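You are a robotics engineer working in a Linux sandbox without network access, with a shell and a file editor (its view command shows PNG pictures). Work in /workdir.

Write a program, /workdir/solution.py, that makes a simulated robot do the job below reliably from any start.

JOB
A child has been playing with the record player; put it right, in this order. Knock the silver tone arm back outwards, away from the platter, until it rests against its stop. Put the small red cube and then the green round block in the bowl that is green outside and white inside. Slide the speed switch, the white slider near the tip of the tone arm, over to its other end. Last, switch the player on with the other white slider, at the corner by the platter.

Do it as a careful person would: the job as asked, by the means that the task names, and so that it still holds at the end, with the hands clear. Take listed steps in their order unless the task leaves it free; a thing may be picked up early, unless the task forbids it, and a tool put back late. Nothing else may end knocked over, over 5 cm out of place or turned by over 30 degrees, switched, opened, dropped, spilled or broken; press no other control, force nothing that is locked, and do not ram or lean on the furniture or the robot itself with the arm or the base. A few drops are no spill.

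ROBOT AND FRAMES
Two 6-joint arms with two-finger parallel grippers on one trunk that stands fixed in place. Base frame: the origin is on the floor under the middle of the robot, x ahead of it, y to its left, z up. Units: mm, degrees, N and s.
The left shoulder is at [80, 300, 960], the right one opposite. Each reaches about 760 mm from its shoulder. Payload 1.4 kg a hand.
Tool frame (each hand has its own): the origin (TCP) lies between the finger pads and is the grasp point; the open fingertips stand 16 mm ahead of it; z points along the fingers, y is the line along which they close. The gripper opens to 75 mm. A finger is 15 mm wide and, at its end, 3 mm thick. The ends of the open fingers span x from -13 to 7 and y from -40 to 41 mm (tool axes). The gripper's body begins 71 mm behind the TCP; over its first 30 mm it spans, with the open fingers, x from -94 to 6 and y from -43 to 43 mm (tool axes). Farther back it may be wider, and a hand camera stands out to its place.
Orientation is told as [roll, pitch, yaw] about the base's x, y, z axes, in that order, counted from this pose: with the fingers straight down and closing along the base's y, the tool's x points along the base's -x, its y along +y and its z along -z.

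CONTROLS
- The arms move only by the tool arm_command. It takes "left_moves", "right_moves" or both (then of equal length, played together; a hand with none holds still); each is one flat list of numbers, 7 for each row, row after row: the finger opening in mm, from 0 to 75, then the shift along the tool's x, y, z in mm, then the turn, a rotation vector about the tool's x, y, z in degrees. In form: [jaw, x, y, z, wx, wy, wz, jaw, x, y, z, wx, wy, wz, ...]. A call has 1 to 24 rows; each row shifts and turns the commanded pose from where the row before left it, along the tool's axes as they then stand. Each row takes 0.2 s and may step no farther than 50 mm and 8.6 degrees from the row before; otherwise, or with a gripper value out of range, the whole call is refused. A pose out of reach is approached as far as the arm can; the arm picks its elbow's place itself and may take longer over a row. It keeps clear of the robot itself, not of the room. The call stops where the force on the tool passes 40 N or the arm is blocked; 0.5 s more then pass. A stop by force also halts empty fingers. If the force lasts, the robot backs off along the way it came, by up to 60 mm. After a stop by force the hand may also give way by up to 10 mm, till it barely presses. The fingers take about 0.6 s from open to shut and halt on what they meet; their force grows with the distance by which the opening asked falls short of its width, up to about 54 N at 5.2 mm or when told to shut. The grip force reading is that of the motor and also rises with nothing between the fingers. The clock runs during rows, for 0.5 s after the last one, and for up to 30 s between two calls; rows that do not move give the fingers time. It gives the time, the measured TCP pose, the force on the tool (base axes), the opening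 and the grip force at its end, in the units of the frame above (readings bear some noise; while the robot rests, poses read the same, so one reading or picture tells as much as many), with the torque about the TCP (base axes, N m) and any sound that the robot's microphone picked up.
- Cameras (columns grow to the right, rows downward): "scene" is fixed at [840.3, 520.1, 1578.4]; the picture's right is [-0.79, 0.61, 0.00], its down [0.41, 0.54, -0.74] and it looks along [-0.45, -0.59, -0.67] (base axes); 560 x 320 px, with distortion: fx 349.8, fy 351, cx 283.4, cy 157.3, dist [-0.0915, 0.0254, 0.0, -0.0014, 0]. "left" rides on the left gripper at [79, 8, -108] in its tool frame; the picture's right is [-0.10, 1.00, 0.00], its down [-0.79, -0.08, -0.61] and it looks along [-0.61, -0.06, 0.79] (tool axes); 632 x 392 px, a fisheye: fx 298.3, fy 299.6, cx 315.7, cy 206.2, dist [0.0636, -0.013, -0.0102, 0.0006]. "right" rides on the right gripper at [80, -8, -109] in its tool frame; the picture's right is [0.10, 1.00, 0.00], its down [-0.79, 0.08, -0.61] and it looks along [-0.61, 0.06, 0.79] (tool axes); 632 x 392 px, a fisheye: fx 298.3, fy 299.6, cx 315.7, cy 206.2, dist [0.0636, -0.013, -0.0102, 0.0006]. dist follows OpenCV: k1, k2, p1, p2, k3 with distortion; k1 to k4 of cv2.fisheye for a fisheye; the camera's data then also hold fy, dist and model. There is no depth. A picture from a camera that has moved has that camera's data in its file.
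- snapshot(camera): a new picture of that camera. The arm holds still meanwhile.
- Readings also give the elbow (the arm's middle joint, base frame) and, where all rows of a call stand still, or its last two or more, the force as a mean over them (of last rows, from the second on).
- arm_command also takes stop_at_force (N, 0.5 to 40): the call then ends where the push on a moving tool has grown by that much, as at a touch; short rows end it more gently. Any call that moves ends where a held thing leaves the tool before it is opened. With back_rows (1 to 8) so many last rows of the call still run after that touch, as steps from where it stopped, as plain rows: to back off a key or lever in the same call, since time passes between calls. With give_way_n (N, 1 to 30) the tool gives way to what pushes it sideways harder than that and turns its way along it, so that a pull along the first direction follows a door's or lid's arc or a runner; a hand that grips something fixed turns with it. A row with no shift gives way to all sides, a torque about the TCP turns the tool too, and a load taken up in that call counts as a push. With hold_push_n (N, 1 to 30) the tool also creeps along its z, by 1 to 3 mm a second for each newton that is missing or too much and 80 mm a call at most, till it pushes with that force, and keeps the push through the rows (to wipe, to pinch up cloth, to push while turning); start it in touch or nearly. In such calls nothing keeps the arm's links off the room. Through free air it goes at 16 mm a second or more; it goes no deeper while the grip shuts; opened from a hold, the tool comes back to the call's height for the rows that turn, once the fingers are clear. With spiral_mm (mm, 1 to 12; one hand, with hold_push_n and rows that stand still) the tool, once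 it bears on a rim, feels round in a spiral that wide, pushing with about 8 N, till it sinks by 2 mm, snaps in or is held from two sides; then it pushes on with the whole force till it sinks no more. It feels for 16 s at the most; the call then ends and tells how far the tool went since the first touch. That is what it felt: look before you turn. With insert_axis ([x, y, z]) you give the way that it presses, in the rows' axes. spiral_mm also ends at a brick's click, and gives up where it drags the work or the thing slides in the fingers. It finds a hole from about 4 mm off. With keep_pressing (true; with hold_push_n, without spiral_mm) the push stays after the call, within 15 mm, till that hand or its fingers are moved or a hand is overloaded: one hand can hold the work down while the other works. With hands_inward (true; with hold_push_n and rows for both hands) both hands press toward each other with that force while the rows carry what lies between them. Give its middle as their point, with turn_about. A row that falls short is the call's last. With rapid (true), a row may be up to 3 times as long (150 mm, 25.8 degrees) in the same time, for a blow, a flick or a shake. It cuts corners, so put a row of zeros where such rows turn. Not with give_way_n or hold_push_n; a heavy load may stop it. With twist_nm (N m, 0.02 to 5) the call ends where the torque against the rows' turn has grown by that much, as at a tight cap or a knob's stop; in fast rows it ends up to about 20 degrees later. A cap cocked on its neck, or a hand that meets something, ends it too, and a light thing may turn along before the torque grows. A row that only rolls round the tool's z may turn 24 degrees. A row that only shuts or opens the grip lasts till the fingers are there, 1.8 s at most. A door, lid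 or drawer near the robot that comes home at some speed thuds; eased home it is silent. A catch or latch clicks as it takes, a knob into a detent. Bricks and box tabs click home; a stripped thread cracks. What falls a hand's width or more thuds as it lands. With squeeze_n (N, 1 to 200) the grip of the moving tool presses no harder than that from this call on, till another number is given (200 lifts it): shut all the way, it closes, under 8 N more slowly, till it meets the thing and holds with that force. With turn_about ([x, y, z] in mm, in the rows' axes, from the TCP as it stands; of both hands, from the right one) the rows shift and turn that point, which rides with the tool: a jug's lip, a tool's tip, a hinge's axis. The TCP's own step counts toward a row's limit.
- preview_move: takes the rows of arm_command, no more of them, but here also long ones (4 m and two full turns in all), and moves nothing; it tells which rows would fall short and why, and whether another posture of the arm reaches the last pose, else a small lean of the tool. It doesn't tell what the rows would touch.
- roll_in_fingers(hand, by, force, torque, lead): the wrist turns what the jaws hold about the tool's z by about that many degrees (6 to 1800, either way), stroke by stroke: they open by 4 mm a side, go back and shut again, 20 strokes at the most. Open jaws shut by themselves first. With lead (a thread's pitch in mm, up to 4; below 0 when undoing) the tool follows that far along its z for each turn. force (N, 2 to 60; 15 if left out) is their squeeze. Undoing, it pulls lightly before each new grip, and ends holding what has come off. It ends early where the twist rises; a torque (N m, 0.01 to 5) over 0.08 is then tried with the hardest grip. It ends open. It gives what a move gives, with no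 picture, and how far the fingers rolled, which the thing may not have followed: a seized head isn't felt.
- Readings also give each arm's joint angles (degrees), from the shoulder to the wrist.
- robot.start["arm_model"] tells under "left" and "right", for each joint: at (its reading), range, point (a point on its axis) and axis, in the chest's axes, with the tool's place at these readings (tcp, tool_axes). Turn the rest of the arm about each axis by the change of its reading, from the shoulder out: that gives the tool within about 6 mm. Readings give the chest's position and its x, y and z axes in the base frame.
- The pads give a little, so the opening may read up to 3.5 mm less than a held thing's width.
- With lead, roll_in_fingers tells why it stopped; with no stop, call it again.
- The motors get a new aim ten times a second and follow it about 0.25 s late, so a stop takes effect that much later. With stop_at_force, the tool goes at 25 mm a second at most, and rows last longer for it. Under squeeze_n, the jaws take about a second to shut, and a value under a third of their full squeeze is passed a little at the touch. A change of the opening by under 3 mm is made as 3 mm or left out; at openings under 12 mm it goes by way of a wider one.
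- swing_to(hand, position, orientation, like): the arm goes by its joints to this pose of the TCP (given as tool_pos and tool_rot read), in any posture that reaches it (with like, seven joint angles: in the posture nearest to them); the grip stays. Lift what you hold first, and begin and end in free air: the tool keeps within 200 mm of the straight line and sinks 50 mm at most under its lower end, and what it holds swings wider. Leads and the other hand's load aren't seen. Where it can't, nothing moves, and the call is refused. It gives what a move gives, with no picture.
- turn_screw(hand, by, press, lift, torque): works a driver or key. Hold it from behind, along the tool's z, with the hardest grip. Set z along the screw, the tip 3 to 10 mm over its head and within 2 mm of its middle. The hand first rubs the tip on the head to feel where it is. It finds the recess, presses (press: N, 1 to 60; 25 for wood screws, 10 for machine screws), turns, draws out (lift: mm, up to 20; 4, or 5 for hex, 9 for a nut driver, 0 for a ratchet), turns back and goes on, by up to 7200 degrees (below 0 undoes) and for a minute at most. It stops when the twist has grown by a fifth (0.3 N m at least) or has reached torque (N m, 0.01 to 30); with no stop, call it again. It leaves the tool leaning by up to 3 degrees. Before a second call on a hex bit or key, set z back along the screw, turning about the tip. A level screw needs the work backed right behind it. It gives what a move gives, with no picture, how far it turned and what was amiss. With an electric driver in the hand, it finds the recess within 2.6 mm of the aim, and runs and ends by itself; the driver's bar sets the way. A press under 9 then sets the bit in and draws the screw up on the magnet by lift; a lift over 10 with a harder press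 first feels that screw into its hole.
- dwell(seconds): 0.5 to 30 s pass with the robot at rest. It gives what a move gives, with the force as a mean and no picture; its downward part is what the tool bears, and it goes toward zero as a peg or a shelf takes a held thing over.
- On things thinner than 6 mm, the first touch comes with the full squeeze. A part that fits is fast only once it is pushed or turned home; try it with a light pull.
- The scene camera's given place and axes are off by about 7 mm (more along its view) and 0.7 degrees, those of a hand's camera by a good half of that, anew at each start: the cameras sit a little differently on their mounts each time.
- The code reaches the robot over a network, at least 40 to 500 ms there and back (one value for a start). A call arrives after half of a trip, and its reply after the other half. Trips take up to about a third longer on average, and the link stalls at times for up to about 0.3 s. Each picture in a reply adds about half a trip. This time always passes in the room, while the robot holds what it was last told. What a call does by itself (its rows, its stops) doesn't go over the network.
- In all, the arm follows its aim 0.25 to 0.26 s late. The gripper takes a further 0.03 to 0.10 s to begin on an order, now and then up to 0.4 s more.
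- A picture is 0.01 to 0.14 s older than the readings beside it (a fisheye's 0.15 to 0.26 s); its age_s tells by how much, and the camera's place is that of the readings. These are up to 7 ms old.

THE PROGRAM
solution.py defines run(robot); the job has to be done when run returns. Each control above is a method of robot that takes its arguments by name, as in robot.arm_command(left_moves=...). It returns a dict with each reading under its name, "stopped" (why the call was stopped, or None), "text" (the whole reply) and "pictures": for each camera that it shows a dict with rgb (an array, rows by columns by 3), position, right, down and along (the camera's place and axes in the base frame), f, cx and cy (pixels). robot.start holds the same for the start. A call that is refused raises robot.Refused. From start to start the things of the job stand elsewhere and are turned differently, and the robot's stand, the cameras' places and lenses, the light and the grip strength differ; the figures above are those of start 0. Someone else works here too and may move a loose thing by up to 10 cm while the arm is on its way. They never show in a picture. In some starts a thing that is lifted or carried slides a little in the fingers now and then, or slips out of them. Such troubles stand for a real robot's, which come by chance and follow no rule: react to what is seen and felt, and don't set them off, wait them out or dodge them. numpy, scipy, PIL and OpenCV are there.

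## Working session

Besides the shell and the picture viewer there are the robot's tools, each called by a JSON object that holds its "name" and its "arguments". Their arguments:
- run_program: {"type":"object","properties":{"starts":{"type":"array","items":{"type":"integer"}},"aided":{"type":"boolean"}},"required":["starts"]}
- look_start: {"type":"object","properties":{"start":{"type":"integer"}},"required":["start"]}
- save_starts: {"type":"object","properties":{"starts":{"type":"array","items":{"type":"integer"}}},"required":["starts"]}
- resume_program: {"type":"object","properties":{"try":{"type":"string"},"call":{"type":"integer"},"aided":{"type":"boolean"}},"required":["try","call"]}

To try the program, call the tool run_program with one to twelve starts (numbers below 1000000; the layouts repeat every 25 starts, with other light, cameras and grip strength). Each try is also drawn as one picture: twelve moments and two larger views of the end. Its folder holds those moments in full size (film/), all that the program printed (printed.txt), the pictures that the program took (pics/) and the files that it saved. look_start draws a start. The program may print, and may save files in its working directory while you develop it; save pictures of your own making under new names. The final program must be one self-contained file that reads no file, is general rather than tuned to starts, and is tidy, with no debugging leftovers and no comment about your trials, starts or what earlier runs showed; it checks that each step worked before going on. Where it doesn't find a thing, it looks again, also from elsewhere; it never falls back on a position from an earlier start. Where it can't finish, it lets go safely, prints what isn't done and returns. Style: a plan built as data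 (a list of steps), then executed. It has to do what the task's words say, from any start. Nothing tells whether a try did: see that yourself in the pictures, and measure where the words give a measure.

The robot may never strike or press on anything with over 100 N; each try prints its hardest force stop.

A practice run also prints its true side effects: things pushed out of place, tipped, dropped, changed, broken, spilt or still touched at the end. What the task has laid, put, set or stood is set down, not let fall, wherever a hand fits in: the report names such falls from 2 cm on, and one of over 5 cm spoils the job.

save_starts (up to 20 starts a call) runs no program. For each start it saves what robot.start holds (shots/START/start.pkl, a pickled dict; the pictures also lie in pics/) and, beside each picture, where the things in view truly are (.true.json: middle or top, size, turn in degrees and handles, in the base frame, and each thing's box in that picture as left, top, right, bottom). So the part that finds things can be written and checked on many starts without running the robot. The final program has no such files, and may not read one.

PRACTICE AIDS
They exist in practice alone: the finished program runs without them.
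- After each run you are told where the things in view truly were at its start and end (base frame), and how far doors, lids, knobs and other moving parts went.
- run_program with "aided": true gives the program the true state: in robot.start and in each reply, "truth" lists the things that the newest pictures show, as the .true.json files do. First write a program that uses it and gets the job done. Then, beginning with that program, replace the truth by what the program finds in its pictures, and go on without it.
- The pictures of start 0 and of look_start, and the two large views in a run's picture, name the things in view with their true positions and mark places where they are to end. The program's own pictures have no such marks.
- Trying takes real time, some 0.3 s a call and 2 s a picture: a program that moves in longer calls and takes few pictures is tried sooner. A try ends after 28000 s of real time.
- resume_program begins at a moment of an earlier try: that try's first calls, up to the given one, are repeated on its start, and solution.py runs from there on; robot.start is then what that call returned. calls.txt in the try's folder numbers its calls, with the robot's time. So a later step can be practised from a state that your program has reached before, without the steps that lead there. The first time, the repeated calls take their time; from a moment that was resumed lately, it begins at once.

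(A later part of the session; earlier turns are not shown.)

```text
Done: knock the tone arm back to its stop.
Done: put the red cube in the bowl.
Done: put the green round block in the bowl.
Done: slide the speed switch to its other end.
Done: switch the player on.

start 204998: the program ran to its end; ended at 348 s after 123 calls; force stops 0; side effects: none; picture: runs/033_start204998/film.png
truly, at the start (base frame, mm): record player tone arm middle [700.0, -97.0, 901.0], turned to 22.0 degrees (shut 0.0, open 47.0); cube block middle [662.0, 116.0, 903.0], turned 161.0 degrees; cereal bowl middle [510.0, -316.0, 837.0], turned 89.0 degrees; round block middle [600.0, -2.0, 918.0], turned -12.0 degrees; record player speed switch middle [521.0, -67.0, 877.0], slid to 16.0 (shut 0.0, open 16.0); record player power switch middle [527.0, 219.0, 877.0], slid to 0.0 (shut 0.0, open 16.0); cassette recorder record button middle [549.0, -442.0, 861.0], slid to -0.0 (shut 0.0, open 3.0); cassette recorder rewind button middle [548.0, -472.0, 861.0], slid to -0.0 (shut 0.0, open 3.0); cassette recorder play button middle [547.0, -502.0, 861.0], slid to -0.0 (shut 0.0, open 3.0); cassette recorder stop button middle [547.0, -532.0, 861.0], slid to -0.0 (shut 0.0, open 3.0); cassette recorder eject button middle [546.0, -562.0, 861.0], slid to -0.0 (shut 0.0, open 3.0); cassette recorder middle [652.0, -504.0, 830.0], turned -91.0 degrees; sideboard tape top drawer middle [628.0, -401.0, 664.0], slid to 0.0 (shut 0.0, open 350.0); cassette recorder lid middle [667.0, -504.0, 861.0], turned to 0.4 degrees (shut 0.0, open 95.0); record player platter middle [664.0, 76.0, 880.0], turned to -0.0 degrees (shut 0.0, open 360.0); record player middle [663.0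, 36.0, 848.0], turned -91.0 degrees
truly, at the end (base frame, mm): record player tone arm middle [694.0, -125.0, 901.0], turned to 0.0 degrees (shut 0.0, open 47.0); cube block middle [525.0, -316.0, 826.0], turned 163.0 degrees; cereal bowl middle [510.0, -316.0, 837.0], turned 89.0 degrees; round block middle [494.0, -307.0, 844.0], turned -30.0 degrees; record player speed switch middle [521.0, -51.0, 877.0], slid to 0.0 (shut 0.0, open 16.0); record player power switch middle [526.0, 203.0, 877.0], slid to 16.0 (shut 0.0, open 16.0); cassette recorder record button middle [549.0, -442.0, 861.0], slid to -0.0 (shut 0.0, open 3.0); cassette recorder rewind button middle [548.0, -472.0, 861.0], slid to -0.0 (shut 0.0, open 3.0); cassette recorder play button middle [547.0, -502.0, 861.0], slid to -0.0 (shut 0.0, open 3.0); cassette recorder stop button middle [547.0, -532.0, 861.0], slid to -0.0 (shut 0.0, open 3.0); cassette recorder eject button middle [546.0, -562.0, 861.0], slid to -0.0 (shut 0.0, open 3.0); record player platter middle [664.0, 76.0, 880.0], turned to 2632.2 degrees (shut 0.0, open 360.0); cassette recorder lid middle [667.0, -504.0, 861.0], turned to 0.4 degrees (shut 0.0, open 95.0); cassette recorder middle [652.0, -504.0, 830.0], turned -91.0 degrees; record player middle [663.0, 36.0, 848.0], turned -91.0 degrees; vinyl record middle [767.0, -296.0, 804.0], turned -61.0 degrees
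truly, parts that move: record player tone arm turns from 0 (shut) to 47 (open) degrees: 22 at the start, -0 to 22 on the way, 0 at the end; record player speed switch slides from 0 (shut) to 16 (open) mm: 16 at the start, -0 to 16 on the way, 0 at the end; record player power switch slides from 0 (shut) to 16 (open) mm: 0 at the start, 0 to 16 on the way, 16 at the end; cassette recorder record button slides from 0 (shut) to 3 (open) mm: -0 at the start, -0 to -0 on the way, -0 at the end; cassette recorder rewind button slides from 0 (shut) to 3 (open) mm: -0 at the start, -0 to -0 on the way, -0 at the end; cassette recorder play button slides from 0 (shut) to 3 (open) mm: -0 at the start, -0 to -0 on the way, -0 at the end; cassette recorder stop button slides from 0 (shut) to 3 (open) mm: -0 at the start, -0 to -0 on the way, -0 at the end; cassette recorder eject button slides from 0 (shut) to 3 (open) mm: -0 at the start, -0 to -0 on the way, -0 at the end
Done: knock the tone arm back to its stop.
Done: put the red cube in the bowl.
Done: put the green round block in the bowl.
Done: slide the speed switch to its other end.
Done: switch the player on.
```

```bash
cd /workdir && cmp solution.py runs/033_start204998/solution.py && cmp solution.py keep/v3.py && echo "delivered file = validated file"; grep -lE "Trouble|Not done" runs/03[23]_*/printed.txt | wc -l; tail -8 solution.py
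```

```text
delivered file = validated file
0


def run(robot):
    job = Job(robot)
    left = execute(job, PLAN) if job.persist(job.get_bearings, 2) else PLAN
    job.persist(job.withdraw, 3)
    for step in left:
        print(f"Not done: {step.text}.")
```

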